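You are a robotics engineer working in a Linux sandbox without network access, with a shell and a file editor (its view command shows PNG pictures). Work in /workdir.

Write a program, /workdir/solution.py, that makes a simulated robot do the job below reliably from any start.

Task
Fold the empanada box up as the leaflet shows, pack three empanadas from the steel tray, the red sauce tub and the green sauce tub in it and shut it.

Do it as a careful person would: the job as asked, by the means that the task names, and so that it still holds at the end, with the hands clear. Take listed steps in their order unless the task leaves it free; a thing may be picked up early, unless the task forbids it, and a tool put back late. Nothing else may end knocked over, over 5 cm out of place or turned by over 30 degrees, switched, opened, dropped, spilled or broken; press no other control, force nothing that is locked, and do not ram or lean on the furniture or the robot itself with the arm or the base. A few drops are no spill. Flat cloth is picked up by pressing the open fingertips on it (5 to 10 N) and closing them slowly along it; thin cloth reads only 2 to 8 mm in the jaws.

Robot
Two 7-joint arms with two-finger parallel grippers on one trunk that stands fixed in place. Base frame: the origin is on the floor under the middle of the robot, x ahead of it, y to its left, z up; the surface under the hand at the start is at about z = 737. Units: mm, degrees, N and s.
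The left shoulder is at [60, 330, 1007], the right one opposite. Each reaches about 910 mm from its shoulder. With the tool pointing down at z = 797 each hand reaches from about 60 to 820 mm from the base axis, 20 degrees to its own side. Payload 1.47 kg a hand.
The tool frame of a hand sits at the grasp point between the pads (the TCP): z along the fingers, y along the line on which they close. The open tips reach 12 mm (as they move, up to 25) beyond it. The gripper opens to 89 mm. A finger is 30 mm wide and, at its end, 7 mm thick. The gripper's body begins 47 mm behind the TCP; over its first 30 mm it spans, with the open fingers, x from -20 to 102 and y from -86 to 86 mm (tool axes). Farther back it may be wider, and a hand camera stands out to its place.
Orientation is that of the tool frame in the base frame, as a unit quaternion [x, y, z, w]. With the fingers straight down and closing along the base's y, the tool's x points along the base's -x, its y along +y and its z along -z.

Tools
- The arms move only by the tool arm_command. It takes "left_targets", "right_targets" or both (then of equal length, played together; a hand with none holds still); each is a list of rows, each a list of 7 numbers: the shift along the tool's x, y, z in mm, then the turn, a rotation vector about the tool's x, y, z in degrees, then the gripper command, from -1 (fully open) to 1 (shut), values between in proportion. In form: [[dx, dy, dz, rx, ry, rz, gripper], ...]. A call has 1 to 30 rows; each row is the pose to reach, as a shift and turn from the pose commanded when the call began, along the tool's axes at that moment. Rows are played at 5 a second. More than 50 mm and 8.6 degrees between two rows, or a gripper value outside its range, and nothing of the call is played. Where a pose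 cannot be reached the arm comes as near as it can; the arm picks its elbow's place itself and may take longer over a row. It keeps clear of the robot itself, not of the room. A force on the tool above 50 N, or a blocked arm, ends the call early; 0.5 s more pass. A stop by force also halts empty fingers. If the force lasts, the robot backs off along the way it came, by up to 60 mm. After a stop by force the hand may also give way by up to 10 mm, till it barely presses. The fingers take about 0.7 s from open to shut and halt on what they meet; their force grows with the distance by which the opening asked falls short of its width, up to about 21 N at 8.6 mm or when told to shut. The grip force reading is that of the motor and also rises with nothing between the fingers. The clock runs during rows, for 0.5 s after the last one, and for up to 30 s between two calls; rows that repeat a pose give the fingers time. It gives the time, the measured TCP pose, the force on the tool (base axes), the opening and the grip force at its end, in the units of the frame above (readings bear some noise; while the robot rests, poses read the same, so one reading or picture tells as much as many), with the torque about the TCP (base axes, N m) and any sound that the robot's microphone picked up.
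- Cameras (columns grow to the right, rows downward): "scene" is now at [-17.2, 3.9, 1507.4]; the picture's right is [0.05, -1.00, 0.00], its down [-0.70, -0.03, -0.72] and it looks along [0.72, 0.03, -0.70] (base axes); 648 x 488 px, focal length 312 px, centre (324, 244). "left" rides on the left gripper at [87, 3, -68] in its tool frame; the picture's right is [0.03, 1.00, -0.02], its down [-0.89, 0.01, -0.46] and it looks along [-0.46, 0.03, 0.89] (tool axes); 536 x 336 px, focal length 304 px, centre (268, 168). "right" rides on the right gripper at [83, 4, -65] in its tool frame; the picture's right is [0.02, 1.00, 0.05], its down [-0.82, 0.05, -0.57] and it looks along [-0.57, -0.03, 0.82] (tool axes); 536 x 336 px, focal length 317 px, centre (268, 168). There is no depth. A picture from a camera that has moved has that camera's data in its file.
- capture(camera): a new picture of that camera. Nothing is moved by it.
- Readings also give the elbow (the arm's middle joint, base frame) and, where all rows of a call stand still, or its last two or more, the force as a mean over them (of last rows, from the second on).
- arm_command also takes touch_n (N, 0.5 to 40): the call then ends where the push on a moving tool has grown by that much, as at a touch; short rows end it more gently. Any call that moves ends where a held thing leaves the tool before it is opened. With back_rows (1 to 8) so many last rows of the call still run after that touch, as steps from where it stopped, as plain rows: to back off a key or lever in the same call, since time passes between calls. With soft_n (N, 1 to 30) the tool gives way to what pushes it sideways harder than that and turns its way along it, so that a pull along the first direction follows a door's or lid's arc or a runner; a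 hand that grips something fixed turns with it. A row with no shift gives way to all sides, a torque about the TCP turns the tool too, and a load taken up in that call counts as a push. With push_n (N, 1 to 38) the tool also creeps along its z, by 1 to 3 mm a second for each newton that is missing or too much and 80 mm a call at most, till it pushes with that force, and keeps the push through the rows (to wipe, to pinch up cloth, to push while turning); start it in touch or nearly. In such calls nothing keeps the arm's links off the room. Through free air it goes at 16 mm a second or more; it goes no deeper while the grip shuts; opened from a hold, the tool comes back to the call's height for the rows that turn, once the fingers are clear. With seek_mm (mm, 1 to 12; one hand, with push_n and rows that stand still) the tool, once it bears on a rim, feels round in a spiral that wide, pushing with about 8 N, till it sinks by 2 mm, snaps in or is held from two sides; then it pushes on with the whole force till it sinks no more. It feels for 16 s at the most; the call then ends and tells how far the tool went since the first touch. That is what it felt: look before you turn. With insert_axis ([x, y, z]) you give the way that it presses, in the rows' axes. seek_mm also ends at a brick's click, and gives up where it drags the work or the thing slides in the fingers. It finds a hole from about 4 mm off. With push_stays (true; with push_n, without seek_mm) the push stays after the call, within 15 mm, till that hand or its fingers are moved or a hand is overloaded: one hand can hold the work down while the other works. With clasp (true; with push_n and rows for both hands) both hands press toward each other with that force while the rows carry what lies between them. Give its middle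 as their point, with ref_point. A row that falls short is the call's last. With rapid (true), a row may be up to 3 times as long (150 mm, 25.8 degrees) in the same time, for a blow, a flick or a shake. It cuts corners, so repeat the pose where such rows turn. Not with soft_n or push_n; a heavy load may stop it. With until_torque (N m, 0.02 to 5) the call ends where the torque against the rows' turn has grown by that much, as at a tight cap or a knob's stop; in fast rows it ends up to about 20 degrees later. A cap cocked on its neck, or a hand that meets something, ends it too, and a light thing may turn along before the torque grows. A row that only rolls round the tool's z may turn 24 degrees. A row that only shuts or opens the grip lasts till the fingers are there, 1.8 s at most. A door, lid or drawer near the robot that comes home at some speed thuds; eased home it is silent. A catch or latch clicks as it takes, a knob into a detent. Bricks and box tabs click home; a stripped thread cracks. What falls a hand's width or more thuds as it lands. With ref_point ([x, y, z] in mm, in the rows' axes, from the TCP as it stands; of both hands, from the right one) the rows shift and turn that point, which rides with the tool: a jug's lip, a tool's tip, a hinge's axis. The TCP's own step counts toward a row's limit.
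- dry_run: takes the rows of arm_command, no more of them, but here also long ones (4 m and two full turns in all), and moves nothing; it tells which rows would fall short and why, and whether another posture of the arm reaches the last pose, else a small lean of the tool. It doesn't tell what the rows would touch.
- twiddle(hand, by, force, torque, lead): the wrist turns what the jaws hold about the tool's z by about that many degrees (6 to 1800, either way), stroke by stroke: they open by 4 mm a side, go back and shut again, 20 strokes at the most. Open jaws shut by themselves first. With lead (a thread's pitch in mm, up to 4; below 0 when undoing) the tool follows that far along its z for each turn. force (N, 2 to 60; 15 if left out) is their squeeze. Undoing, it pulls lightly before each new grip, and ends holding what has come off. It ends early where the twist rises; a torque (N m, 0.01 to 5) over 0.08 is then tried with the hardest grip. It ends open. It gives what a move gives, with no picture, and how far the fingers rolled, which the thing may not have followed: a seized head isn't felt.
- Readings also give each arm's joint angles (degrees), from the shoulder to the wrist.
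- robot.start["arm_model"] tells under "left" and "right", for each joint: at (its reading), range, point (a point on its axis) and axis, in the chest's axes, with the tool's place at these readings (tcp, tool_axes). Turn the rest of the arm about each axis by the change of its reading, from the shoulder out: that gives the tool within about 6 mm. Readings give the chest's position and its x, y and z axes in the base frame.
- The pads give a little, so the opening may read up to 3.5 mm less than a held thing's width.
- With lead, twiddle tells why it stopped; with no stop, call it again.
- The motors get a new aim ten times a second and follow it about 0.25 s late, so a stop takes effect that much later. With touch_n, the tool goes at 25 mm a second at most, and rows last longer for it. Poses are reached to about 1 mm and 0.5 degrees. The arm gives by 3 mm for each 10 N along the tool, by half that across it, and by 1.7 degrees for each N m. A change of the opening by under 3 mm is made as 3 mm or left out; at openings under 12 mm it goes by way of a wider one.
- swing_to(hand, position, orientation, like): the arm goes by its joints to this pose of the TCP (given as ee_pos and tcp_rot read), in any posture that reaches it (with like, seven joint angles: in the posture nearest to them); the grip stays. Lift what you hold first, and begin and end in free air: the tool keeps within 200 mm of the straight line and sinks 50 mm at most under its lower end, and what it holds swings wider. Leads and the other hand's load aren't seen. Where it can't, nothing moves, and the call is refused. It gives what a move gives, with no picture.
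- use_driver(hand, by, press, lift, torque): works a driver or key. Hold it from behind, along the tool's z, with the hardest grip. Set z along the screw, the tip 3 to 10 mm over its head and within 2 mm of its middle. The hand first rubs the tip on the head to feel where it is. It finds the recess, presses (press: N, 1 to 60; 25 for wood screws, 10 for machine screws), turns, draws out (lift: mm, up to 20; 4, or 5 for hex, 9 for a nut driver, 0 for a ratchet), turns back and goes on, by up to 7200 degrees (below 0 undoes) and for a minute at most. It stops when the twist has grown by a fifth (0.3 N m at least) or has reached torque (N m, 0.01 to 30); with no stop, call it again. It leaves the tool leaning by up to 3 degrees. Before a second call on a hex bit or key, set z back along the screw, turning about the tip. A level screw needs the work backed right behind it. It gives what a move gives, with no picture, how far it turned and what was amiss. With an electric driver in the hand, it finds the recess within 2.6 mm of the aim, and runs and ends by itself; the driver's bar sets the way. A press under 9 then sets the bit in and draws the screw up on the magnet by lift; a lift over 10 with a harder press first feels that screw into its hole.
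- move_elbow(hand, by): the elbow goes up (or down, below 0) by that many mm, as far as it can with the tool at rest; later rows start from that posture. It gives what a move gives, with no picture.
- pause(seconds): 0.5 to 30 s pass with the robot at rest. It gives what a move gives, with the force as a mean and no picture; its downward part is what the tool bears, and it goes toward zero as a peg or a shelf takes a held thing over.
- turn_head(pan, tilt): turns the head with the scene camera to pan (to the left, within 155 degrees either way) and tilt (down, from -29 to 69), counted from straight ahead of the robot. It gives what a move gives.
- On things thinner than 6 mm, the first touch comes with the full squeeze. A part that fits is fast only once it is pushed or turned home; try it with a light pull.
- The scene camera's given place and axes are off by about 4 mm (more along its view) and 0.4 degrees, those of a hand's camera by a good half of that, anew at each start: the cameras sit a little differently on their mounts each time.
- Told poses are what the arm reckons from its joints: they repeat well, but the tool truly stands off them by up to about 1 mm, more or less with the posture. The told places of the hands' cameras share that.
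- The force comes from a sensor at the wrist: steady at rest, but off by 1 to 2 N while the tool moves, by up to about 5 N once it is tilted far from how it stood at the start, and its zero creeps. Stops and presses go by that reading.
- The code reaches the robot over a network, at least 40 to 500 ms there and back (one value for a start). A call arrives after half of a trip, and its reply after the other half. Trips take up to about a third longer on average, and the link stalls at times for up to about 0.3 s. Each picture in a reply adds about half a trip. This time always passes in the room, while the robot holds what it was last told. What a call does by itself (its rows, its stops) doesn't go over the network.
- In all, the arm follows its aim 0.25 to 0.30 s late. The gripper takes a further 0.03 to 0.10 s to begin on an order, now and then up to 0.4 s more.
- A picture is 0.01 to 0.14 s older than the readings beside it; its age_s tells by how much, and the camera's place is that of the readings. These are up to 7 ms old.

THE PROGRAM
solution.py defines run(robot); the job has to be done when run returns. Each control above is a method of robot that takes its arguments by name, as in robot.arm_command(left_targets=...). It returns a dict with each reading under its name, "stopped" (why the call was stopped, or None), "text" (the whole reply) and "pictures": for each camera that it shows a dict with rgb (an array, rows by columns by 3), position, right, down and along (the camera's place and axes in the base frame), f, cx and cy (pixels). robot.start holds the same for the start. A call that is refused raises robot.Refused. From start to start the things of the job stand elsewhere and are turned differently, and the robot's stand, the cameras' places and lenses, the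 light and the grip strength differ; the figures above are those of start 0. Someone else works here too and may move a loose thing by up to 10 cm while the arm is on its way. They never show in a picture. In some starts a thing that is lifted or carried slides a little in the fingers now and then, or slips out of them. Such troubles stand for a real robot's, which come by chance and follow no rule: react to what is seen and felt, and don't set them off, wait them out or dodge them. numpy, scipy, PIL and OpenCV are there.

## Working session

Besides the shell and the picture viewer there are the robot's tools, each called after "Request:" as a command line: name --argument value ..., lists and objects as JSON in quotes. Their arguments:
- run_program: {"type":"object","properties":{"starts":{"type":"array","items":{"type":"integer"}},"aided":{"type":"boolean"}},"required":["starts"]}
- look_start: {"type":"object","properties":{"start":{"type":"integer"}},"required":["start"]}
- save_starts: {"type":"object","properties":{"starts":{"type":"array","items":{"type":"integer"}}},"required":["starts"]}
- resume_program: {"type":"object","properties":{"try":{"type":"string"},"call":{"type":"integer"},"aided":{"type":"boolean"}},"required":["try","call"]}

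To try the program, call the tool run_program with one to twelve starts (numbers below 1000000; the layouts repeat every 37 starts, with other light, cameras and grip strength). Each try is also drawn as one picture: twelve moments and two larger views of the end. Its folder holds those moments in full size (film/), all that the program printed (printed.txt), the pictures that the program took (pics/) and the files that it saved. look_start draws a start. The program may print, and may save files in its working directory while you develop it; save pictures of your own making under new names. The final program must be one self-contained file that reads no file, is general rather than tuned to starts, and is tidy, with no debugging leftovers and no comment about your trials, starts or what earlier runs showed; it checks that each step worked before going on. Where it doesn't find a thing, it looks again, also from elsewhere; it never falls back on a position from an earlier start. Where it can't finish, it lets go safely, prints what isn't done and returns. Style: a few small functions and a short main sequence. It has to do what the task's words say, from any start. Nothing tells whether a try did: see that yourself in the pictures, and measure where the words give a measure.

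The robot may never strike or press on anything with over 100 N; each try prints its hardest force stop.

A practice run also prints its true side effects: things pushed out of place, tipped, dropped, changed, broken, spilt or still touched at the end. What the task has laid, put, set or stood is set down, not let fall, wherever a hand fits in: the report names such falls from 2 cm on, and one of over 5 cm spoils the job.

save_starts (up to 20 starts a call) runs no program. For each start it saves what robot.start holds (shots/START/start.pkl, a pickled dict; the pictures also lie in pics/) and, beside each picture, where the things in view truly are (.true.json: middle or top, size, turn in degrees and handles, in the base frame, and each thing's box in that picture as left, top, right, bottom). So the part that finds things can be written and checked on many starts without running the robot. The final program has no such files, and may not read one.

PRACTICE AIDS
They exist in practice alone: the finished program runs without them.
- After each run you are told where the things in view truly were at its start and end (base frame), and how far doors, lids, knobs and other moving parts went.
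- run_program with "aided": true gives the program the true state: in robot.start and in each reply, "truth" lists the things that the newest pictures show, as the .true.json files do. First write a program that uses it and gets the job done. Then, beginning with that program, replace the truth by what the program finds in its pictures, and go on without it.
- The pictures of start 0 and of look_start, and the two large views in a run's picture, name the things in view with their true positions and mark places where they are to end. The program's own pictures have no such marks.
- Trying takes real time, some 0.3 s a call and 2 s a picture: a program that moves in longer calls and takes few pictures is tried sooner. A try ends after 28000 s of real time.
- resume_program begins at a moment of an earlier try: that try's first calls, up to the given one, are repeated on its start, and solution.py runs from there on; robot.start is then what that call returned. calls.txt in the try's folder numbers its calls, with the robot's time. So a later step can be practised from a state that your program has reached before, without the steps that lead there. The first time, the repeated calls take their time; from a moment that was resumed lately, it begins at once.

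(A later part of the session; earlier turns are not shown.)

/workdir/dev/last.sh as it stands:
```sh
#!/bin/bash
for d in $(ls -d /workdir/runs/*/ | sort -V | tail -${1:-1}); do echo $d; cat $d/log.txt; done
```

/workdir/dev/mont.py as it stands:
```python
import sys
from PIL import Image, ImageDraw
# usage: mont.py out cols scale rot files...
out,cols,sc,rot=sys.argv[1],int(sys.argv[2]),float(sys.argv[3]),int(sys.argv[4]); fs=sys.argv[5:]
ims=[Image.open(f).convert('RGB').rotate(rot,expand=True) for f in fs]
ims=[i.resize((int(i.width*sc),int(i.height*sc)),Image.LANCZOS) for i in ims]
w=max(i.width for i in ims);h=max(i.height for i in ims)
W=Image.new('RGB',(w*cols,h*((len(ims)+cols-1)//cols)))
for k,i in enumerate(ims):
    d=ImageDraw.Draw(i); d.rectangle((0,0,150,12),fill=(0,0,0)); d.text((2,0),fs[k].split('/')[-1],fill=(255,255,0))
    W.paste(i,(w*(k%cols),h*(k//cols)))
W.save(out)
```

Request:
resume_program --try "025_start0" --call 30 --aided true

```text
start 0: the program ran to its end; ended at 104 s after 24 calls; force stops 0; side effects: eb box left side is still touched; picture: runs/026_start0/film.png
truly, at the start (base frame, mm): empanada box middle [548.0, 227.0, 738.0], turned -10.0 degrees; empanada middle [579.0, -161.0, 755.0], turned -111.0 degrees; empanada box inside top [548.0, 228.0, 739.0], turned -10.0 degrees; empanada middle [715.0, -198.0, 755.0], turned -110.0 degrees; empanada middle [636.0, -212.0, 755.0], turned -120.0 degrees; sauce tub middle [495.0, -203.0, 755.0], turned -88.0 degrees; sauce tub middle [521.0, -99.0, 755.0], turned -156.0 degrees; empanada box left side middle [416.0, 249.0, 738.0], turned to 0.0 degrees (shut 90.0, open 0.0); empanada box left front ear middle [396.0, 128.0, 738.0], turned to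 -0.0 degrees (shut 90.0, open 0.0); empanada box front wall middle [527.0, 104.0, 738.0], turned to -0.0 degrees (shut 90.0, open 0.0); empanada box wall top middle [522.0, 74.0, 738.0], turned to -0.0 degrees (shut 90.0, open 0.0); empanada box inner wall middle [516.0, 45.0, 738.0], turned to -0.0 degrees (shut 90.0, open 0.0); steel tray middle [615.0, -180.0, 743.0], turned -104.0 degrees; empanada box left back ear middle [437.0, 370.0, 738.0], turned to 0.0 degrees (shut 90.0, open 0.0); empanada box back wall middle [569.0, 349.0, 738.0], turned to -0.0 degrees (shut 90.0, open 0.0); empanada box right side middle [679.0, 204.0, 738.0], turned to 0.0 degrees (shut 90.0, open 0.0)
truly, at the end (base frame, mm): empanada box middle [478.0, 250.0, 789.0], turned 3.0 degrees; empanada middle [579.0, -161.0, 755.0], turned -111.0 degrees; empanada box inside top [478.0, 251.0, 789.0], turned 3.0 degrees; empanada middle [715.0, -198.0, 755.0], turned -110.0 degrees; sauce tub middle [495.0, -203.0, 755.0], turned -88.0 degrees; sauce tub middle [521.0, -99.0, 755.0], turned -156.0 degrees; empanada box right front ear middle [599.0, 149.0, 854.0], turned to 0.6 degrees (shut 90.0, open 0.0); empanada box left side middle [372.0, 254.0, 816.0], turned to 89.4 degrees (shut 90.0, open 0.0); empanada box left back ear middle [361.0, 369.0, 775.0], turned to -10.7 degrees (shut 90.0, open 0.0); empanada box wall top middle [486.0, 103.0, 838.0], turned to -1.6 degrees (shut 90.0, open 0.0); empanada box front wall middle [484.0, 133.0, 829.0], turned to -2.0 degrees (shut 90.0, open 0.0); empanada box inner wall middle [487.0, 74.0, 846.0], turned to -1.6 degrees (shut 90.0, open 0.0); empanada box right side middle [593.0, 265.0, 813.0], turned to 69.5 degrees (shut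 90.0, open 0.0); empanada box back wall middle [472.0, 368.0, 752.0], turned to 8.8 degrees (shut 90.0, open 0.0); empanada box left front ear middle [373.0, 138.0, 856.0], turned to -10.6 degrees (shut 90.0, open 0.0); empanada box left lid wing middle [341.0, 485.0, 743.0], turned to 0.0 degrees (shut 90.0, open 0.0)
truly, parts that move: empanada box left side turns from 90 (shut) to 0 (open) degrees: 0 at the start, 0 to 148.2 on the way, 89.4 at the end; empanada box left front ear turns from 90 (shut) to 0 (open) degrees: -0 at the start, -25.2 to -0 on the way, -10.6 at the end; empanada box front wall turns from 90 (shut) to 0 (open) degrees: -0 at the start, -8.7 to -0 on the way, -2 at the end; empanada box wall top turns from 90 (shut) to 0 (open) degrees: -0 at the start, -3.2 to 0.1 on the way, -1.6 at the end; empanada box inner wall turns from 90 (shut) to 0 (open) degrees: -0 at the start, -2.7 to -0 on the way, -1.6 at the end; empanada box left back ear turns from 90 (shut) to 0 (open) degrees: 0 at the start, -25.2 to 0 on the way, -10.7 at the end; empanada box back wall turns from 90 (shut) to 0 (open) degrees: -0 at the start, -0 to 9.2 on the way, 8.8 at the end; empanada box right side turns from 90 (shut) to 0 (open) degrees: 0 at the start, -0.3 to 129.2 on the way, 69.5 at the end
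```

```bash
cd /workdir && cat > dev/pics.sh <<'E'
#!/bin/bash
cd /workdir; d=$(ls -d runs/*/ | sort -V | tail -1)
python3 dev/mont.py pics/a.png ${1:-3} ${2:-0.8} 0 $(ls $d/pics/*.png | grep -v 000_ | grep "${3:-.}")
E
chmod +x dev/pics.sh; dev/last.sh; dev/pics.sh 4 0.75
```

```text
/workdir/runs/026_start0/
63 #1 l -0.1,60.6,41.1 F -0.1,-0.3,0.0 g0   box(473,241,738)y3 t0 lbe=-11 lfe=-11 ls=88
68 #2 r 135.3,-178.9,122.4 F -0.0,-0.6,0.3 g60   
72 #3 l -105.3,29.5,42.0 F -0.0,-0.3,-0.2 g50   
73 #4 l -105.4,29.7,41.9 F 0.1,-0.1,-0.1 g2   box(478,241,738)y3 t0 ls=90
76 #5 l -105.2,51.5,81.1 F -0.2,0.2,-0.4 g2   bw=9 box(478,250,790)y3 t20
76 #6 look  
78 #8 r 135.9,-126.1,102.9 F 0.2,-0.4,0.4 g60   box(478,250,789)y3 t20
79 #10 r 135.4,-126.0,103.2 F -0.0,-0.3,0.3 g2   box(478,250,790)y3 t20
81 #11 r 133.5,-122.1,113.7 F -0.1,0.2,0.5 g2   box(478,250,791)y3 t20 ls=91 rs=19
[ 157.2 -103.1  -92.1   85.7  -45.4   33.4    6.6]
82 #12 r 128.5,-119.4,121.6 F 0.1,0.1,0.4 g2   ls=90 rs=39
[ 156.8 -102.8  -91.8   87.   -46.4   33.1  -11.8]
84 #13 r 120.3,-117.2,128.1 F 0.5,-0.5,0.7 g2   ls=91 rs=59
[ 156.  -102.6  -91.8   89.2  -48.    32.3  -29.8]
86 #14 r 110.5,-116.0,131.6 F 0.2,-0.5,0.5 g2   rs=79
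[ 154.8 -102.6  -92.2   92.   -50.3   30.8  -47.2]
87 #15 r 100.4,-116.1,131.5 F 0.3,-0.3,0.5 g2   rs=99
[ 153.6 -102.7  -92.8   94.4  -51.5   30.   -65.9]
88 #16 r 90.8,-117.5,127.6 F 0.6,-0.6,0.7 g2   fw=-6 iw=-2 rs=119 wt=-2
[ 152.3 -102.5  -94.1   96.9  -51.8   28.4  -85.4]
90 #17 r 86.1,-118.5,124.7 F 0.7,-0.8,0.7 g2   fw=-9 iw=-3 rs=129 wt=-3
[ 151.8 -101.7  -95.3   98.   -50.9   27.2  -96.2]
90 #18 look  
102 #22 r 116.2,-116.1,130.0 F 0.5,-0.9,0.1 g2   fw=-2 iw=-2 ls=90 rs=69 wt=-2
104 #23 r 116.0,-116.2,129.9 F -0.1,-0.4,0.3 g40   box(478,250,789)y3 t19 ls=89 rfe=1 rs=70
104 #24 look  
```

View /workdir/pics/a.png

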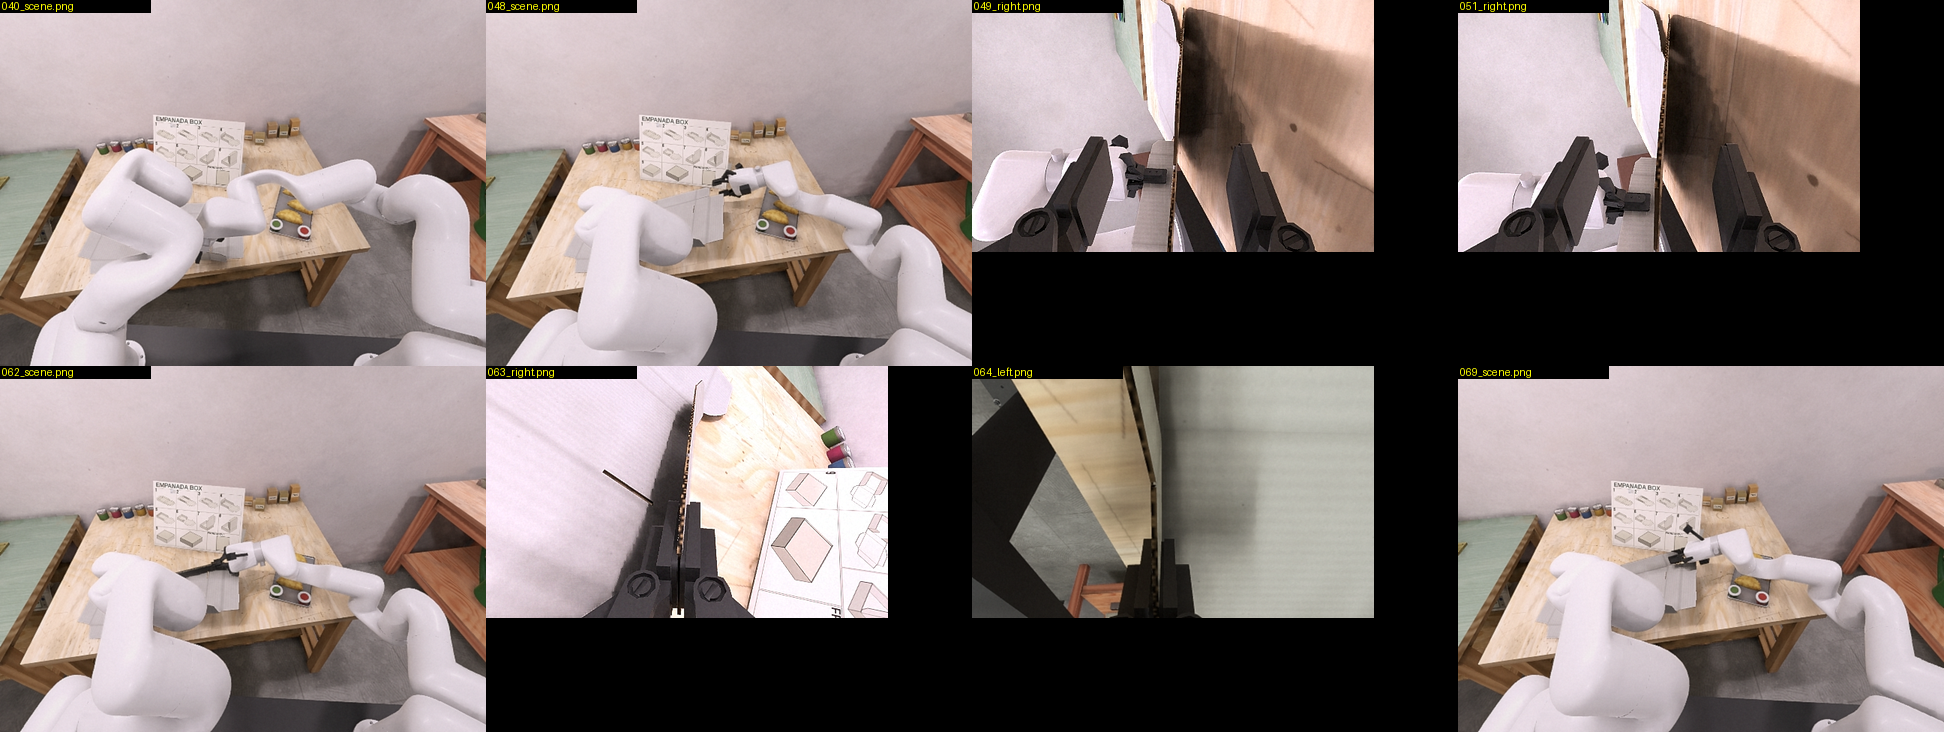

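```bash
cd /workdir && ls && ls src dev && cat src/a_core.py && cat src/d_fold.py
```

```text
__pycache__
dev
pics
runs
shots
solution.py
src
start0
dev:
dbg.py
exp.py
last.sh
lib0.py
mk.sh
mont.py
ortho.py
pics.sh

src:
a_core.py
d_fold.py
"""Folds the empanada box, packs it and shuts it.

Box frame: origin on the table under the middle of the base, x toward the far side wall,
y toward the lid, z up. Units: mm, degrees, N.
"""
import cv2
import numpy as np
from scipy.optimize import least_squares
from scipy.spatial.transform import Rotation

X, Y, Z = np.eye(3)
OPEN = 89.0          # widest gap of the jaws
HALF_FINGER = 15.0   # half the width of a finger
CARD = 2.2           # thickness of the card
SHOULDER = {'left': np.array([60., 330., 1007.]), 'right': np.array([60., -330., 1007.])}


class Failed(Exception):
    """A step could not be done."""


# ---------------------------------------------------------------- geometry

def vec(*values):
    return np.array(values, float)


def unit(v):
    return v / np.linalg.norm(v)


def sind(angle):
    return np.sin(np.radians(angle))


def cosd(angle):
    return np.cos(np.radians(angle))


def wrap(angle):
    return (angle + 180) % 360 - 180


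def heading(v):
    return np.degrees(np.arctan2(v[1], v[0]))


def rot(axis, angle):
    return Rotation.from_rotvec(unit(axis) * angle, degrees=True).as_matrix()


def rotvec(R):
    return Rotation.from_matrix(R).as_rotvec(degrees=True)


def upright(camera, lean=0.0, toward=X):
    """Tool axes: fingers down, the camera on the given side, the wrist leant toward a direction."""
    camera = unit(camera)
    return rot(np.cross(Z, toward), lean) @ np.column_stack([camera, np.cross(camera, Z), -Z])


def yaw_and_tilt(R):
    """Splits tool axes into the camera's heading and the turn that leans the tool from upright."""
    axis = np.cross(-Z, R[:, 2])
    size = np.linalg.norm(axis)
    tilt = axis / max(size, 1e-9) * np.arctan2(size, -R[2, 2])
    return heading(Rotation.from_rotvec(-tilt).apply(R[:, 0])), tilt


def tip(gap=0.0, x=0.0, y=0.0):
    """A point level with the fingertips, in the tool frame; the tips advance as the jaws shut."""
    return vec(x, y, np.sqrt(55 ** 2 - (gap / 2 - 9) ** 2) - 30.1)


def spare_reach(side, p, R):
    """How much farther the arm could stretch with its tool at this pose."""
    d = p - 247 * R[:, 2] - SHOULDER[side]
    along = d @ R[:, 2]
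    return 649 - np.hypot(along, np.linalg.norm(d - along * R[:, 2]) - 76)


class Frame:
    """An origin and axes in the robot's base frame."""

    def __init__(self, origin, yaw, pitch=0.0):
        self.origin, self.yaw, self.pitch = np.array(origin, float), yaw, pitch

    @property
    def axes(self):
        return rot(Z, self.yaw) @ rot(X, self.pitch)

    def pitched(self, angle, y):
        """This frame tipped about the line across it at y."""
        return Frame(self.world(y * Y - rot(X, angle) @ Y * y), self.yaw, self.pitch + angle)

    def world(self, p):
        return self.origin + np.asarray(p) @ self.axes.T

    def local(self, p):
        return (np.asarray(p) - self.origin) @ self.axes

    def pose(self, p, R, gap=0.0, point=None):
        """The waypoint that brings a point of the tool (by default, between the tips) to p."""
        point = tip(gap) if point is None else point
        return self.world(p - R @ point), self.axes @ R, gap


# ---------------------------------------------------------------- arms

class Hand:
    """One arm, moved through waypoints (position, axes, gap) in the base frame."""

    def __init__(self, robot, side):
        self.robot, self.side, self.reply = robot, side, robot.start
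        self.p, self.R = self.measured()
        self.gap = min(self.opening(), OPEN)
        self.zero = np.zeros(3)

    def read(self, name):
        return np.array(self.reply[f'{self.side}_{name}'], float)

    def measured(self):
        return self.read('ee_pos'), Rotation.from_quat(self.read('tcp_rot')).as_matrix()

    def opening(self):
        return float(self.read('finger_gap'))

    def force(self):
        return self.read('wrist_force') - self.zero

    def tare(self):
        self.zero = self.read('wrist_force')

    def wait(self, seconds=0.5):
        self.reply = self.robot.pause(seconds=seconds)

    def steps(self, waypoints, step, turn):
        p0, R0, gap0 = self.p, self.R, self.gap
        for p, R, gap in waypoints:
            swing = rotvec(R0.T @ R)
            count = int(np.ceil(max(1e-6, np.linalg.norm(p - p0) / step, np.linalg.norm(swing) / turn)))
            for t in np.arange(1, count + 1) / count:
                yield (p0 + t * (p - p0), R0 @ Rotation.from_rotvec(t * swing, degrees=True).as_matrix(),
                       gap0 + t * (gap - gap0))
            p0, R0, gap0 = p, R, gap

    def rows(self, waypoints):
        return {f'{self.side}_targets': [
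            [*(self.R.T @ (p - self.p)).tolist(), *rotvec(self.R.T @ R).tolist(),
             float(np.clip(1 - 2 * gap / OPEN, -1, 1))] for p, R, gap in waypoints]}

    def arrive(self, reply, waypoint, pushed=False):
        """Notes where a call has left the hand; returns why it is not at the waypoint, or None."""
        self.reply = reply
        self.p, self.R, self.gap = waypoint
        p, R = self.measured()
        why = reply['stopped']
        if not pushed and (np.linalg.norm(p - self.p) > 15 or np.linalg.norm(rotvec(R.T @ self.R)) > 6):
            why = why or 'fell short'
        if why or pushed:
            self.p, self.R = p, R
        return why

    def move(self, *waypoints, step=40.0, turn=8.0, **options):
        """Plays the waypoints; returns why the move was stopped, or None."""
        todo = list(self.steps(waypoints, step, turn))
        while todo:
            part, todo = todo[:20], todo[20:]
            why = self.arrive(self.robot.arm_command(**self.rows(part), **options), part[-1], 'push_n' in options)
            if why:
                return why
        return None

    def shift(self, by, gap=None, **options):
        return self.move((self.p + by, self.R, self.gap if gap is None else gap), **options)

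    def grip(self, gap):
        return self.shift(0, gap)

    def travel(self, waypoint, height):
        """Goes up to the height, over and down to the waypoint, rolling the way that the wrist allows."""
        p, R, gap = waypoint
        ends = []
        for q, axes in ((self.p, self.R), (p, R)):
            yaw, tilt = yaw_and_tilt(axes)
            arm = heading(q - 247 * axes[:, 2] - SHOULDER[self.side])
            ends.append(np.r_[q[:2], max(q[2], height), arm + wrap(yaw - arm), tilt])
        route = [(e[:3], Rotation.from_rotvec(e[4:]).as_matrix() @ upright(rot(Z, e[3]) @ X), gap)
                 for e in np.linspace(*ends, 2 + int(abs(ends[1][3] - ends[0][3]) // 64))]
        route[0] = (*route[0][:2], self.gap)
        why = self.move(*route, waypoint)
        if why:
            raise Failed(f'the {self.side} hand could not get to its place: {why}')

    def touch_down(self, depth, force=3.0):
        """Sinks until it touches; tells whether it did."""
        return bool(self.shift(-depth * Z, step=2.5, touch_n=force))

    def press(self, force, slide=0):
        """Pushes straight down with this force, which stays on while the other hand works."""
        way = [(self.p + slide * t, self.R, self.gap) for t in np.arange(1, 9) / 8]
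        self.move(*way, push_n=force, push_stays=True, insert_axis=(-self.R[2]).tolist())

    def picture(self):
        return self.robot.capture(camera=self.side)['pictures'][self.side]


def move_together(left, right, left_way, right_way, **options):
    """Plays two lists of closely spaced waypoints side by side."""
    for k in range(0, len(left_way), 20):
        a, b = left_way[k:k + 20], right_way[k:k + 20]
        reply = left.robot.arm_command(**left.rows(a), **right.rows(b), **options)
        why = [hand.arrive(reply, way[-1], 'push_n' in options) for hand, way in ((left, a), (right, b))]
        if any(why):
            return why[0] or why[1]
    return None


# ---------------------------------------------------------------- folding

def pin(hand, box, spot, R):
    """Holds the blank down with the shut fingers of one hand."""
    corner = tip(0, -HALF_FINGER * np.sign(round(R[2, 0], 2)))
    hand.travel(box.pose(spot + 14 * Z, R, 0, corner), box.origin[2] + 120)
    if not hand.touch_down(30):
        raise Failed('the blank was not felt under the hand')
    hand.press(30)
    for _ in range(4):
        drag = hand.force() * vec(1, 1, 0)
        if np.linalg.norm(drag) < 4 and hand.force()[2] > 22:
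            break
        hand.press(30, 0.55 * drag)


def carried(hand, box, origin, yaw):
    """The waypoint of a hand that rides with the box to a new place."""
    turn = rot(Z, yaw - box.yaw)
    return origin + turn @ (hand.p - box.origin), turn @ hand.R, hand.gap


def drag_flat(left, right, box, goal):
    """Slides the flat blank to the goal frame under one fingertip of each hand."""
    for hand, y, away in ((right, -box.D / 2 - box.H / 2, -Y), (left, box.D + box.H, Y)):
        hand.travel(box.pose(vec(0, y, 16), upright(-away, 20, away), 0, tip(0, -HALF_FINGER)), box.origin[2] + 120)
        hand.touch_down(30)
    count = int(max(np.linalg.norm(goal.origin - box.origin) / 6, abs(goal.yaw - box.yaw) / 1.5)) + 1
    shares = np.r_[0, 0, 0, np.arange(count + 1) / count]
    places = [(box.origin + t * (goal.origin - box.origin), box.yaw + t * (goal.yaw - box.yaw)) for t in shares]
    ways = [[carried(hand, box, *place) for place in places] for hand in (left, right)]
    move_together(left, right, *ways, push_n=7, insert_axis=(-left.R[2]).tolist())
    box.origin, box.yaw = goal.origin.copy(), goal.yaw
    move_together(left, right, *[[(hand.p + z * Z, hand.R, 0) for z in (5, 30, 70)] for hand in (left, right)])


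def pad_arc(box, crease, out, R, gap, angles, bite=14.0):
    """Waypoints that swing a wall up and over with the pad of the outer one of the open fingers."""
    pad = tip(gap, 0, np.sign(R[:, 1] @ out) * gap / 2)
    way = []
    for angle in angles:
        along, inward = out * cosd(angle) + Z * sind(angle), Z * cosd(angle) - out * sind(angle)
        if R[:, 2] @ inward < 0:
            p = along * (box.H - 3) + bite * R[:, 2]
        else:
            p = along * (box.H - 3 - bite)
        way.append(box.pose(crease + p, R, gap, pad))
    return way
```

```bash
cd /workdir && cat dev/dbg.py dev/exp.py dev/mk.sh dev/last.sh dev/pics.sh dev/ortho.py; echo ------; sed -n '/^def main/,$p' solution.py; ls runs; ls runs/026_start0; cat runs/026_start0/calls.txt | cut -c1-150 | tail -30
```

```text
# ======== development only
np.set_printoptions(precision=1,suppress=True,linewidth=200)
def log(*a):
    with open('log.txt','a') as f: print(*a,file=f)
def fm(v): return ','.join('%.1f'%x for x in np.ravel(v))
class Spy:
    def __init__(s,robot):
        s.r=robot; s.start=robot.start; s.Refused=robot.Refused; s.truth={}; s.seen={}; s.verbose=False; s.ref=Frame((0,0,0),0); s.t=0; s.items=[]
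        s.take(robot.start)
    def take(s,r):
        s.t=r.get('t',s.t)
        its=[t for t in r.get('truth') or [] if t['name'] in('empanada','sauce tub')]
        if its: s.items=its
        for t in r.get('truth') or []:
            s.truth[t['name'].replace('empanada box','').strip() or 'box']=t
    def news(s):
        o=[]
        for n,t in sorted(s.truth.items()):
            x=None
            if 'now' in t: x='%s=%d'%(''.join(w[0] for w in n.split()),round(t['now'])); s.seen.setdefault(n,x.split('=')[0]+'=0')
            if n=='box': x='box(%d,%d,%d)y%.0f t%s'%(*t['centre'],t['yaw'],t['tilt'])
            if x and s.seen.get(n)!=x: o.append(x); s.seen[n]=x
        return ' '.join(o)
    def note(s,*a): log('%.0f'%s.t,*a,s.news())
    def __getattr__(s,name):
        f=getattr(s.r,name)
        def g(**kw):
            r=f(**kw); s.take(r); s.n=s.__dict__.get('n',0)+1
            extra={k:v for k,v in r.items() if not k.startswith(('left','right','chest','head','stop')) and k not in('t','text','truth','pictures','taken')}
            st=r.get('stopped') or ''
            if 'as much as was asked' in st: st='TOUCH'
            if name=='arm_command' and (s.verbose or extra or st not in('','TOUCH')):
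                for h in('left','right'):
                    if h+'_targets' in kw:
                        F=np.array(r[h+'_wrist_force'])@s.ref.axes
                        s.note('#%d'%s.n,h[0],fm(s.ref.local(r[h+'_ee_pos'])),'F',fm(F),'g%.0f'%r[h+'_finger_gap'],st,extra or '')
            elif extra and name!='dry_run': s.note(name,extra)
            return r
        return g
    def look(s,tag=''):
        s.capture(camera='scene'); s.note('#%d look'%s.n,tag)
    def true_frame(s):
        t=s.truth['box']; yaw=t['yaw']
        return vec(*t['centre'][:2],t['foot_top_z'][0]),yaw
def setup(robot):
    robot=Spy(robot); left,right=Hand(robot,'left'),Hand(robot,'right')
    if 'box' not in robot.truth: robot.look()
    box=Frame(*robot.true_frame()); box.W,box.D=robot.truth['box']['size'][:2]; box.H=56; robot.ref=box
    return robot,left,right,box
def retrue(robot,box):
    o,box.yaw=robot.true_frame(); box.origin[:2]=o[:2]
def run(robot):
    import traceback
    robot,left,right,box=setup(robot)
    try: main(robot,left,right,box)
    except Exception: log(traceback.format_exc()[-700:])
#!/bin/bash
# build an experiment: sources + debug + stdin
cd /workdir; cat src/[a-y]_*.py dev/dbg.py dev/exp.py - > solution.py; python3 -m py_compile solution.py
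#!/bin/bash
for d in $(ls -d /workdir/runs/*/ | sort -V | tail -${1:-1}); do echo $d; cat $d/log.txt; done
#!/bin/bash
cd /workdir; d=$(ls -d runs/*/ | sort -V | tail -1)
python3 dev/mont.py pics/a.png ${1:-3} ${2:-0.8} 0 $(ls $d/pics/*.png | grep -v 000_ | grep "${3:-.}")
import numpy as np,cv2,pickle,json,sys
def proj(pic,P):
    d=P-np.array(pic['position']); z=d@np.array(pic['along'])
    return pic['cx']+pic['f']*(d@np.array(pic['right']))/z, pic['cy']+pic['f']*(d@np.array(pic['down']))/z
def truth(s):
    d={}
    for c in ['scene','left','right']:
        for t in json.load(open(f'shots/{s}/pics/000_{c}.true.json'))['things']: d.setdefault(t['name'],{})[tuple(t.get('centre',t.get('top')))]=t
    return {k:list(v.values()) for k,v in d.items()}
if __name__=='__main__':
    ims=[]
    for s in map(int,sys.argv[1:]):
        st=pickle.load(open(f'shots/{s}/start.pkl','rb')); pic=st['pictures']['scene']; z=truth(s)['empanada box'][0]['foot_top_z'][0]
        xs=np.arange(1050,50,-3.);ys=np.arange(950,-500,-3.)
        P=np.stack([*np.meshgrid(xs,ys,indexing='ij'),np.full((len(xs),len(ys)),z)],-1)
        u,v=proj(pic,P); im=cv2.remap(pic['rgb'],u.astype('f4'),v.astype('f4'),cv2.INTER_LINEAR)
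        for y in(330,-330): cv2.circle(im,(int((950-y)/3),int(990/3)),6,(255,0,0),-1); cv2.circle(im,(int((950-y)/3),int(990/3)),int(710/3),(255,0,0),1)
        cv2.putText(im,str(s),(5,25),0,1,(255,255,0),2); ims.append(im)
    while len(ims)%4: ims.append(ims[0]*0)
    cv2.imwrite('pics/a.png',np.vstack([np.hstack(ims[i:i+4]) for i in range(0,len(ims),4)])[...,::-1])
------
def main(robot,left,right,box):
    robot.verbose=True; W,D,H=box.W,box.D,box.H
    left.shift(30*Z,step=10)
    up=box.pitched(-20,D/2+H)
    ear=vec(W/2+30,-D/2-25,1); Rf=upright(X,90,-Y)
    right.travel(up.pose(ear-Y*60,Rf,60),930)
    hold=(vec(-W/2,30,18),upright(Y))
    left.travel(box.pose(*hold,50,tip()),850); left.grip(0)
    left.move(*[box.pitched(-a,D/2+H).pose(*hold) for a in np.arange(2,21,2)])
    robot.look(); right.picture()
    right.move(up.pose(ear,Rf,60,tip()),step=15); right.picture(); right.grip(0)
    c=vec(W/2,0,1)
    way=[up.pose(c+rot(-Y,a)@(ear-c),rot(-Y,a)@Rf) for a in np.arange(0,131,5)]
    for k in range(1,len(way),4): right.move(*way[k:k+4]); log(right.read('joint angles'))
    robot.look(); right.picture(); left.picture()
    right.wait(8)
    right.move(*way[::-1][:13]); right.grip(40); robot.look()
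002_start0
003_start0
004_start0
005_start0
006_start0
007_start0
008_start0
009_start0
010_start0
011_start0
012_start0
013_start0
014_start0
015_start0
016_start0
017_start0
018_start10
018_start3
018_start4
018_start5
019_start4
020_start3
020_start4
020_start5
021_start4
022_start10
022_start3
022_start4
022_start5
023_start4
024_start8
025_start0
026_start0
calls.txt
film
film.png
log.txt
pics
printed.txt
solution.py
25 47.1 s arm_command
26 55.8 s pause
27 55.9 s capture
28 59.5 s arm_command
29 61.4 s arm_command
30 61.5 s capture
31 62.9 s arm_command
32 68.0 s arm_command
33 71.9 s arm_command
34 73.2 s arm_command
35 75.9 s arm_command
36 76.0 s capture
37 76.2 s capture
38 77.7 s arm_command
39 77.9 s capture
40 79.4 s arm_command
41 80.9 s arm_command
42 82.4 s arm_command
43 84.1 s arm_command
44 85.5 s arm_command
45 87.0 s arm_command
46 88.5 s arm_command
47 89.8 s arm_command
48 90.0 s capture
49 90.1 s capture
50 90.3 s capture
51 99.0 s pause
52 102.3 s arm_command
53 103.6 s arm_command
54 103.7 s capture
```

View /workdir/start0/pics/000_scene.png

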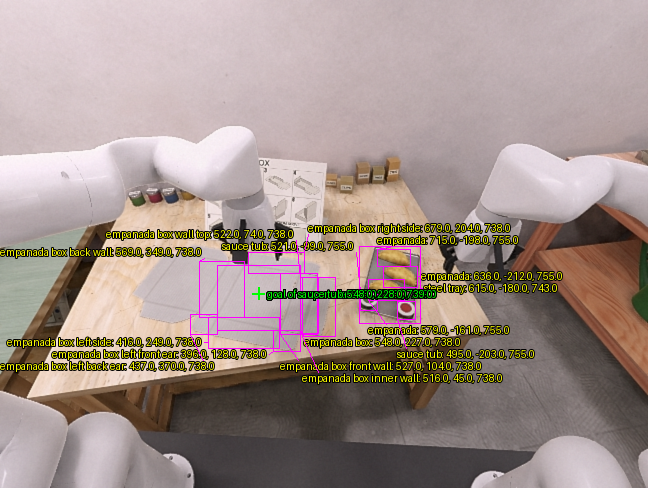

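View /workdir/runs/026_start0/film.png

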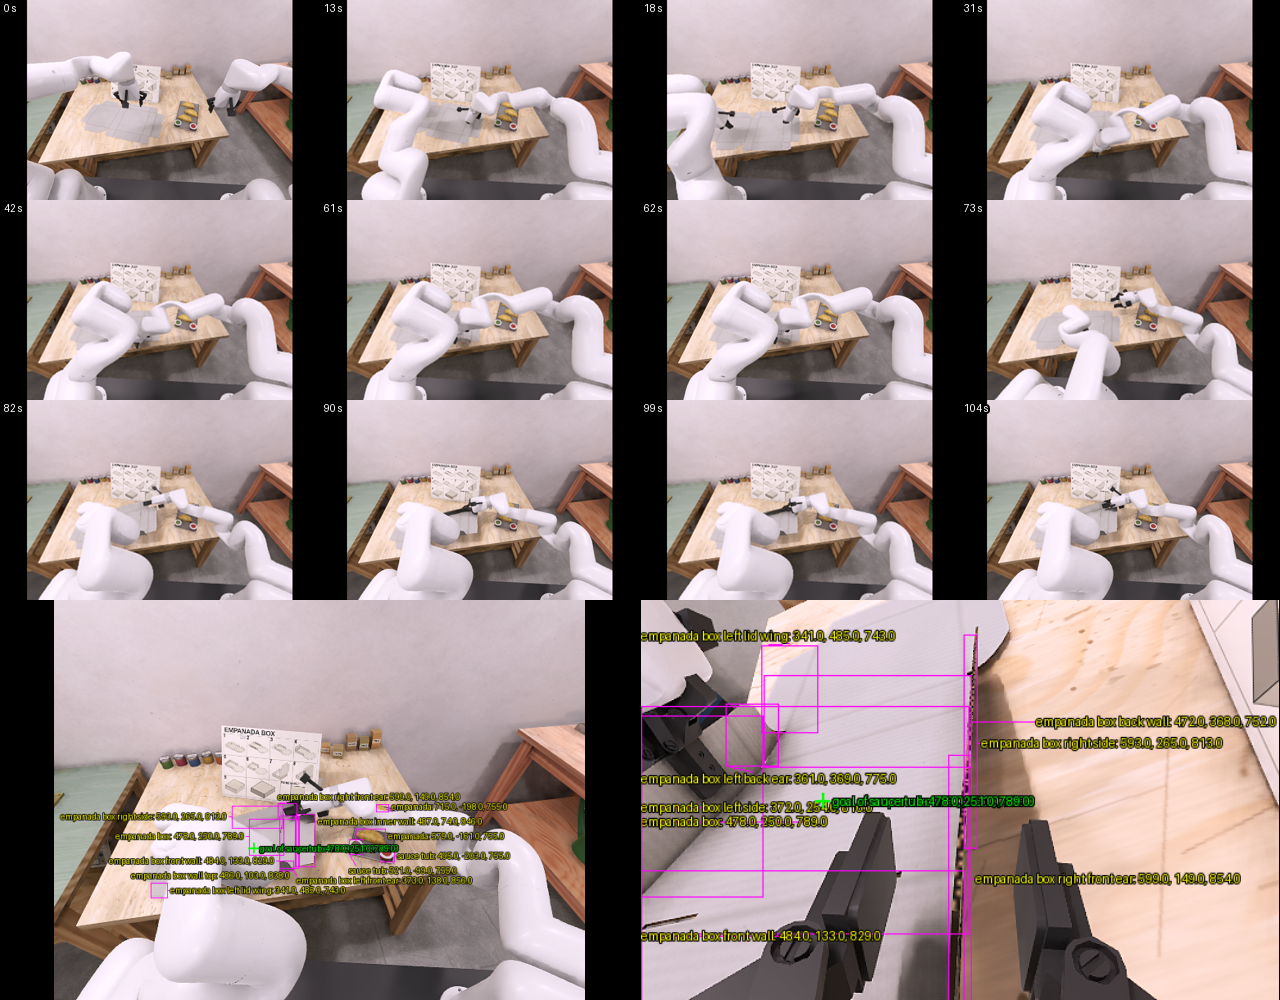

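```bash
cd /workdir && cat runs/026_start0/log.txt; sed -n '/^def main/,$p' runs/025_start0/solution.py; cat runs/025_start0/log.txt; cat shots/0/pics/000_scene.true.json | head -c 6000
```

```text
63 #1 l -0.1,60.6,41.1 F -0.1,-0.3,0.0 g0   box(473,241,738)y3 t0 lbe=-11 lfe=-11 ls=88
68 #2 r 135.3,-178.9,122.4 F -0.0,-0.6,0.3 g60   
72 #3 l -105.3,29.5,42.0 F -0.0,-0.3,-0.2 g50   
73 #4 l -105.4,29.7,41.9 F 0.1,-0.1,-0.1 g2   box(478,241,738)y3 t0 ls=90
76 #5 l -105.2,51.5,81.1 F -0.2,0.2,-0.4 g2   bw=9 box(478,250,790)y3 t20
76 #6 look  
78 #8 r 135.9,-126.1,102.9 F 0.2,-0.4,0.4 g60   box(478,250,789)y3 t20
79 #10 r 135.4,-126.0,103.2 F -0.0,-0.3,0.3 g2   box(478,250,790)y3 t20
81 #11 r 133.5,-122.1,113.7 F -0.1,0.2,0.5 g2   box(478,250,791)y3 t20 ls=91 rs=19
[ 157.2 -103.1  -92.1   85.7  -45.4   33.4    6.6]
82 #12 r 128.5,-119.4,121.6 F 0.1,0.1,0.4 g2   ls=90 rs=39
[ 156.8 -102.8  -91.8   87.   -46.4   33.1  -11.8]
84 #13 r 120.3,-117.2,128.1 F 0.5,-0.5,0.7 g2   ls=91 rs=59
[ 156.  -102.6  -91.8   89.2  -48.    32.3  -29.8]
86 #14 r 110.5,-116.0,131.6 F 0.2,-0.5,0.5 g2   rs=79
[ 154.8 -102.6  -92.2   92.   -50.3   30.8  -47.2]
87 #15 r 100.4,-116.1,131.5 F 0.3,-0.3,0.5 g2   rs=99
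[ 153.6 -102.7  -92.8   94.4  -51.5   30.   -65.9]
88 #16 r 90.8,-117.5,127.6 F 0.6,-0.6,0.7 g2   fw=-6 iw=-2 rs=119 wt=-2
[ 152.3 -102.5  -94.1   96.9  -51.8   28.4  -85.4]
90 #17 r 86.1,-118.5,124.7 F 0.7,-0.8,0.7 g2   fw=-9 iw=-3 rs=129 wt=-3
[ 151.8 -101.7  -95.3   98.   -50.9   27.2  -96.2]
90 #18 look  
102 #22 r 116.2,-116.1,130.0 F 0.5,-0.9,0.1 g2   fw=-2 iw=-2 ls=90 rs=69 wt=-2
104 #23 r 116.0,-116.2,129.9 F -0.1,-0.4,0.3 g40   box(478,250,789)y3 t19 ls=89 rfe=1 rs=70
104 #24 look  
def main(robot,left,right,box):
    robot.verbose=True
    table=Frame((364.5,0,737),11.0)
    goal=Frame(table.world(vec(box.W/2+box.H-20,215,0)),9)
    drag_flat(left,right,box,goal)
    robot.look('goal '+fm(goal.origin)); retrue(robot,box)
    pin(left,box,vec(10,box.D/2-40,0),upright(X,15,Y)); retrue(robot,box)
    R=rot(X,20)@upright(Y,18,-X); crease=vec(-box.W/2,-box.D/2+30,0)
    way=pad_arc(box,crease,-X,R,70,np.r_[0:40:3,40:146:7],12)
    p,R,g=way[0]; p=p-box.axes@X*10
    right.travel((p+25*Z,R,g),850); right.picture(); right.move((p,R,g),step=8); right.move(way[0],step=3)
    for k in range(1,len(way),3): right.move(*way[k:k+3])
    right.wait(8); robot.look()
    right.move(*way[::-1][:14]); right.shift(80*Z); robot.look()
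4 #1 r 0.2,-117.3,43.6 F -0.1,-0.2,0.2 g0   box(548,227,738)y-10 t0
6 #2 r -0.0,-116.9,29.8 F 0.0,-0.1,0.4 g0 TOUCH  
10 #3 l 0.3,240.9,43.3 F 0.3,-0.0,0.1 g0   
13 #4 l 0.1,241.6,29.6 F 0.2,0.5,0.4 g0 TOUCH  
17 #5 l -162.1,226.3,29.5 F 3.1,1.9,6.9 g0   box(478,241,738)y3 t0
17 #5 r -46.9,-114.4,29.6 F 1.1,-2.2,7.6 g0   
18 #6 l 0.9,242.7,95.6 F -0.0,0.5,-0.4 g0   box(477,241,738)y3 t0
18 #6 r 0.1,-117.2,95.1 F -0.2,-0.2,0.0 g0   
18 #7 look goal 461.9,238.0,737.0 
23 #8 l 6.3,61.4,33.6 F -0.2,0.1,-0.6 g0   
24 #9 l 6.4,61.4,26.1 F -0.2,0.1,0.7 g0 TOUCH  
27 #10 l 6.6,61.5,24.6 F -11.4,-0.8,30.9 g0   
29 #11 l 6.6,61.5,24.7 F -0.0,-0.6,27.7 g0   
31 #12 r -139.3,-71.4,36.5 F 0.1,-0.0,0.0 g70   
33 #14 r -139.3,-71.6,12.6 F 0.9,-0.0,1.8 g70   
34 #15 r -130.1,-71.7,12.5 F -1.6,-0.0,1.9 g71   
36 #16 r -129.3,-71.8,19.4 F -1.5,-1.0,-0.7 g70   ls=7
37 #17 r -127.5,-71.6,27.7 F -3.0,0.9,-1.9 g71   ls=15
38 #18 r -124.6,-71.8,35.6 F -3.0,0.4,-1.3 g71   ls=24
40 #19 r -120.6,-71.8,43.0 F -2.8,0.2,-1.3 g71   ls=32
41 #20 r -114.4,-71.6,50.5 F -4.2,-0.6,0.6 g71   ls=42
42 #21 r -96.5,-71.6,61.0 F -2.4,-0.1,0.1 g71   ls=65
44 #22 r -81.6,-75.2,63.7 F -2.7,0.2,1.1 g71   ls=83
45 #23 r -65.8,-75.1,62.2 F -2.4,-0.2,3.1 g71   box(478,241,738)y3 t0 ls=108
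46 #24 r -53.0,-75.0,54.2 F -1.3,0.6,2.8 g70   ls=137
47 #25 r -49.9,-74.7,49.7 F -5.9,-2.6,7.9 g72   lbe=-10 lfe=-10 ls=144
56 #27 look  lbe=-25 lfe=-25 ls=148
60 #28 r -106.9,-71.9,54.1 F -0.1,-0.3,0.2 g70   lbe=-11 lfe=-11 ls=88
61 #29 r -106.6,-71.0,133.8 F -0.1,-0.4,0.2 g70   
61 #30 look  
{"time_s": 0.0, "things": [{"name": "empanada box", "centre": [548.0, 227.0, 738.0], "size": [210.0, 191.0, 2.0], "yaw": -10.0, "tilt": 0, "foot_top_z": [737.0, 739.0], "box": [217, 265, 300, 330]}, {"name": "empanada", "centre": [579.0, -161.0, 755.0], "size": [107.0, 56.0, 29.0], "yaw": -111.0, "tilt": 0, "foot_top_z": [741.0, 770.0], "box": [368, 279, 404, 300]}, {"name": "empanada box inside", "top": [548.0, 228.0, 739.0], "size": [184.0, 159.0], "yaw": -10.0}, {"name": "empanada", "centre": [715.0, -198.0, 755.0], "size": [107.0, 56.0, 29.0], "yaw": -110.0, "tilt": 0, "foot_top_z": [741.0, 770.0], "box": [377, 249, 410, 266]}, {"name": "empanada", "centre": [636.0, -212.0, 755.0], "size": [107.0, 56.0, 29.0], "yaw": -120.0, "tilt": 0, "foot_top_z": [741.0, 770.0], "box": [383, 266, 417, 287]}, {"name": "sauce tub", "centre": [495.0, -203.0, 755.0], "size": [50.0, 50.0, 29.0], "yaw": -88.0, "tilt": 0, "foot_top_z": [741.0, 770.0], "box": [397, 301, 415, 319]}, {"name": "sauce tub", "centre": [521.0, -99.0, 755.0], "size": [50.0, 50.0, 29.0], "yaw": -156.0, "tilt": 0, "foot_top_z": [741.0, 770.0], "box": [360, 292, 377, 310]}, {"name": "empanada box left side", "centre": [416.0, 249.0, 738.0], "moves": "turns", "axis": [0.17, 0.99, 0.0], "pivot": [444.0, 245.0, 738.0], "now": 0.0, "shut_open": [90.0, 0.0], "box": [208, 317, 279, 348]}, {"name": "empanada box left front ear", "centre": [396.0, 128.0, 738.0], "handles": [[404.0, 104.0, 738.0]], "moves": "turns", "axis": [-0.99,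 0.17, 0.0], "pivot": [400.0, 157.0, 738.0], "now": -0.0, "shut_open": [90.0, 0.0], "box": [273, 330, 300, 351]}, {"name": "empanada box front wall", "centre": [527.0, 104.0, 738.0], "moves": "turns", "axis": [-0.99, 0.17, 0.0], "pivot": [532.0, 132.0, 738.0], "now": -0.0, "shut_open": [90.0, 0.0], "box": [280, 273, 317, 334]}, {"name": "empanada box wall top", "centre": [522.0, 74.0, 738.0], "moves": "turns", "axis": [-0.99, 0.17, 0.0], "pivot": [522.0, 77.0, 738.0], "now": -0.0, "shut_open": [90.0, 0.0], "box": [300, 277, 318, 333]}, {"name": "empanada box inner wall", "centre": [516.0, 45.0, 738.0], "handles": [[513.0, 25.0, 738.0]], "moves": "turns", "axis": [-0.99, 0.17, 0.0], "pivot": [521.0, 72.0, 738.0], "now": -0.0, "shut_open": [90.0, 0.0], "box": [302, 277, 335, 336]}, {"name": "steel tray", "centre": [615.0, -180.0, 743.0], "size": [158.0, 272.0, 12.0], "yaw": -104.0, "tilt": 0, "foot_top_z": [737.0, 749.0], "box": [359, 246, 420, 323]}, {"name": "empanada box left back ear", "centre": [437.0, 370.0, 738.0], "handles": [[453.0, 391.0, 738.0]], "moves": "turns", "axis": [0.99, -0.17, 0.0], "pivot": [431.0, 342.0, 738.0], "now": 0.0, "shut_open": [90.0, 0.0], "box": [190, 314, 217, 334]}, {"name": "empanada box back wall", "centre": [569.0, 349.0, 738.0], "moves": "turns", "axis": [0.99, -0.17, 0.0], "pivot": [564.0, 321.0, 738.0], "now": -0.0, "shut_open": [90.0, 0.0], "box": [199, 261, 244, 317]}, {"name": "empanada box right side", "centre": [679.0, 204.0, 738.0], "moves": "turns", "axis": [-0.17, -0.99, 0.0], "pivot": [651.0, 209.0, 738.0], "now": 0.0, "shut_open": [90.0, 0.0], "box": [248, 252, 304, 273]}]}
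```

```bash
cd /workdir && ls pics | head -40; ls runs/002_start0/pics runs/003_start0/pics | head -60; cat runs/002_start0/pics/$(ls runs/002_start0/pics | grep json | tail -1) | head -c 600
```

```text
a.png
b.png
c.png
m0.png
z0.png
runs/002_start0/pics:
000_left.json
000_left.png
000_right.json
000_right.png
000_scene.json
000_scene.png
002_left.json
002_left.png
004_left.json
004_left.png
007_left.json
007_left.png
009_left.json
009_left.png
011_left.json
011_left.png
015_left.json
015_left.png
017_left.json
017_left.png
020_left.json
020_left.png
022_left.json
022_left.png
024_left.json
024_left.png
027_scene.json
027_scene.png

runs/003_start0/pics:
000_left.json
000_left.png
000_right.json
000_right.png
000_scene.json
000_scene.png
010_right.json
010_right.png
014_right.json
014_right.png
017_right.json
017_right.png
021_right.json
021_right.png
026_scene.json
026_scene.png
{"position": [-17.2, 3.9, 1507.4], "right": [0.0453, -0.999, 0.0], "down": [-0.6963, -0.0316, -0.7171], "along": [0.7163, 0.0325, -0.697], "f": 311.9, "cx": 324.0, "cy": 244.0, "age_s": 0.047}
```

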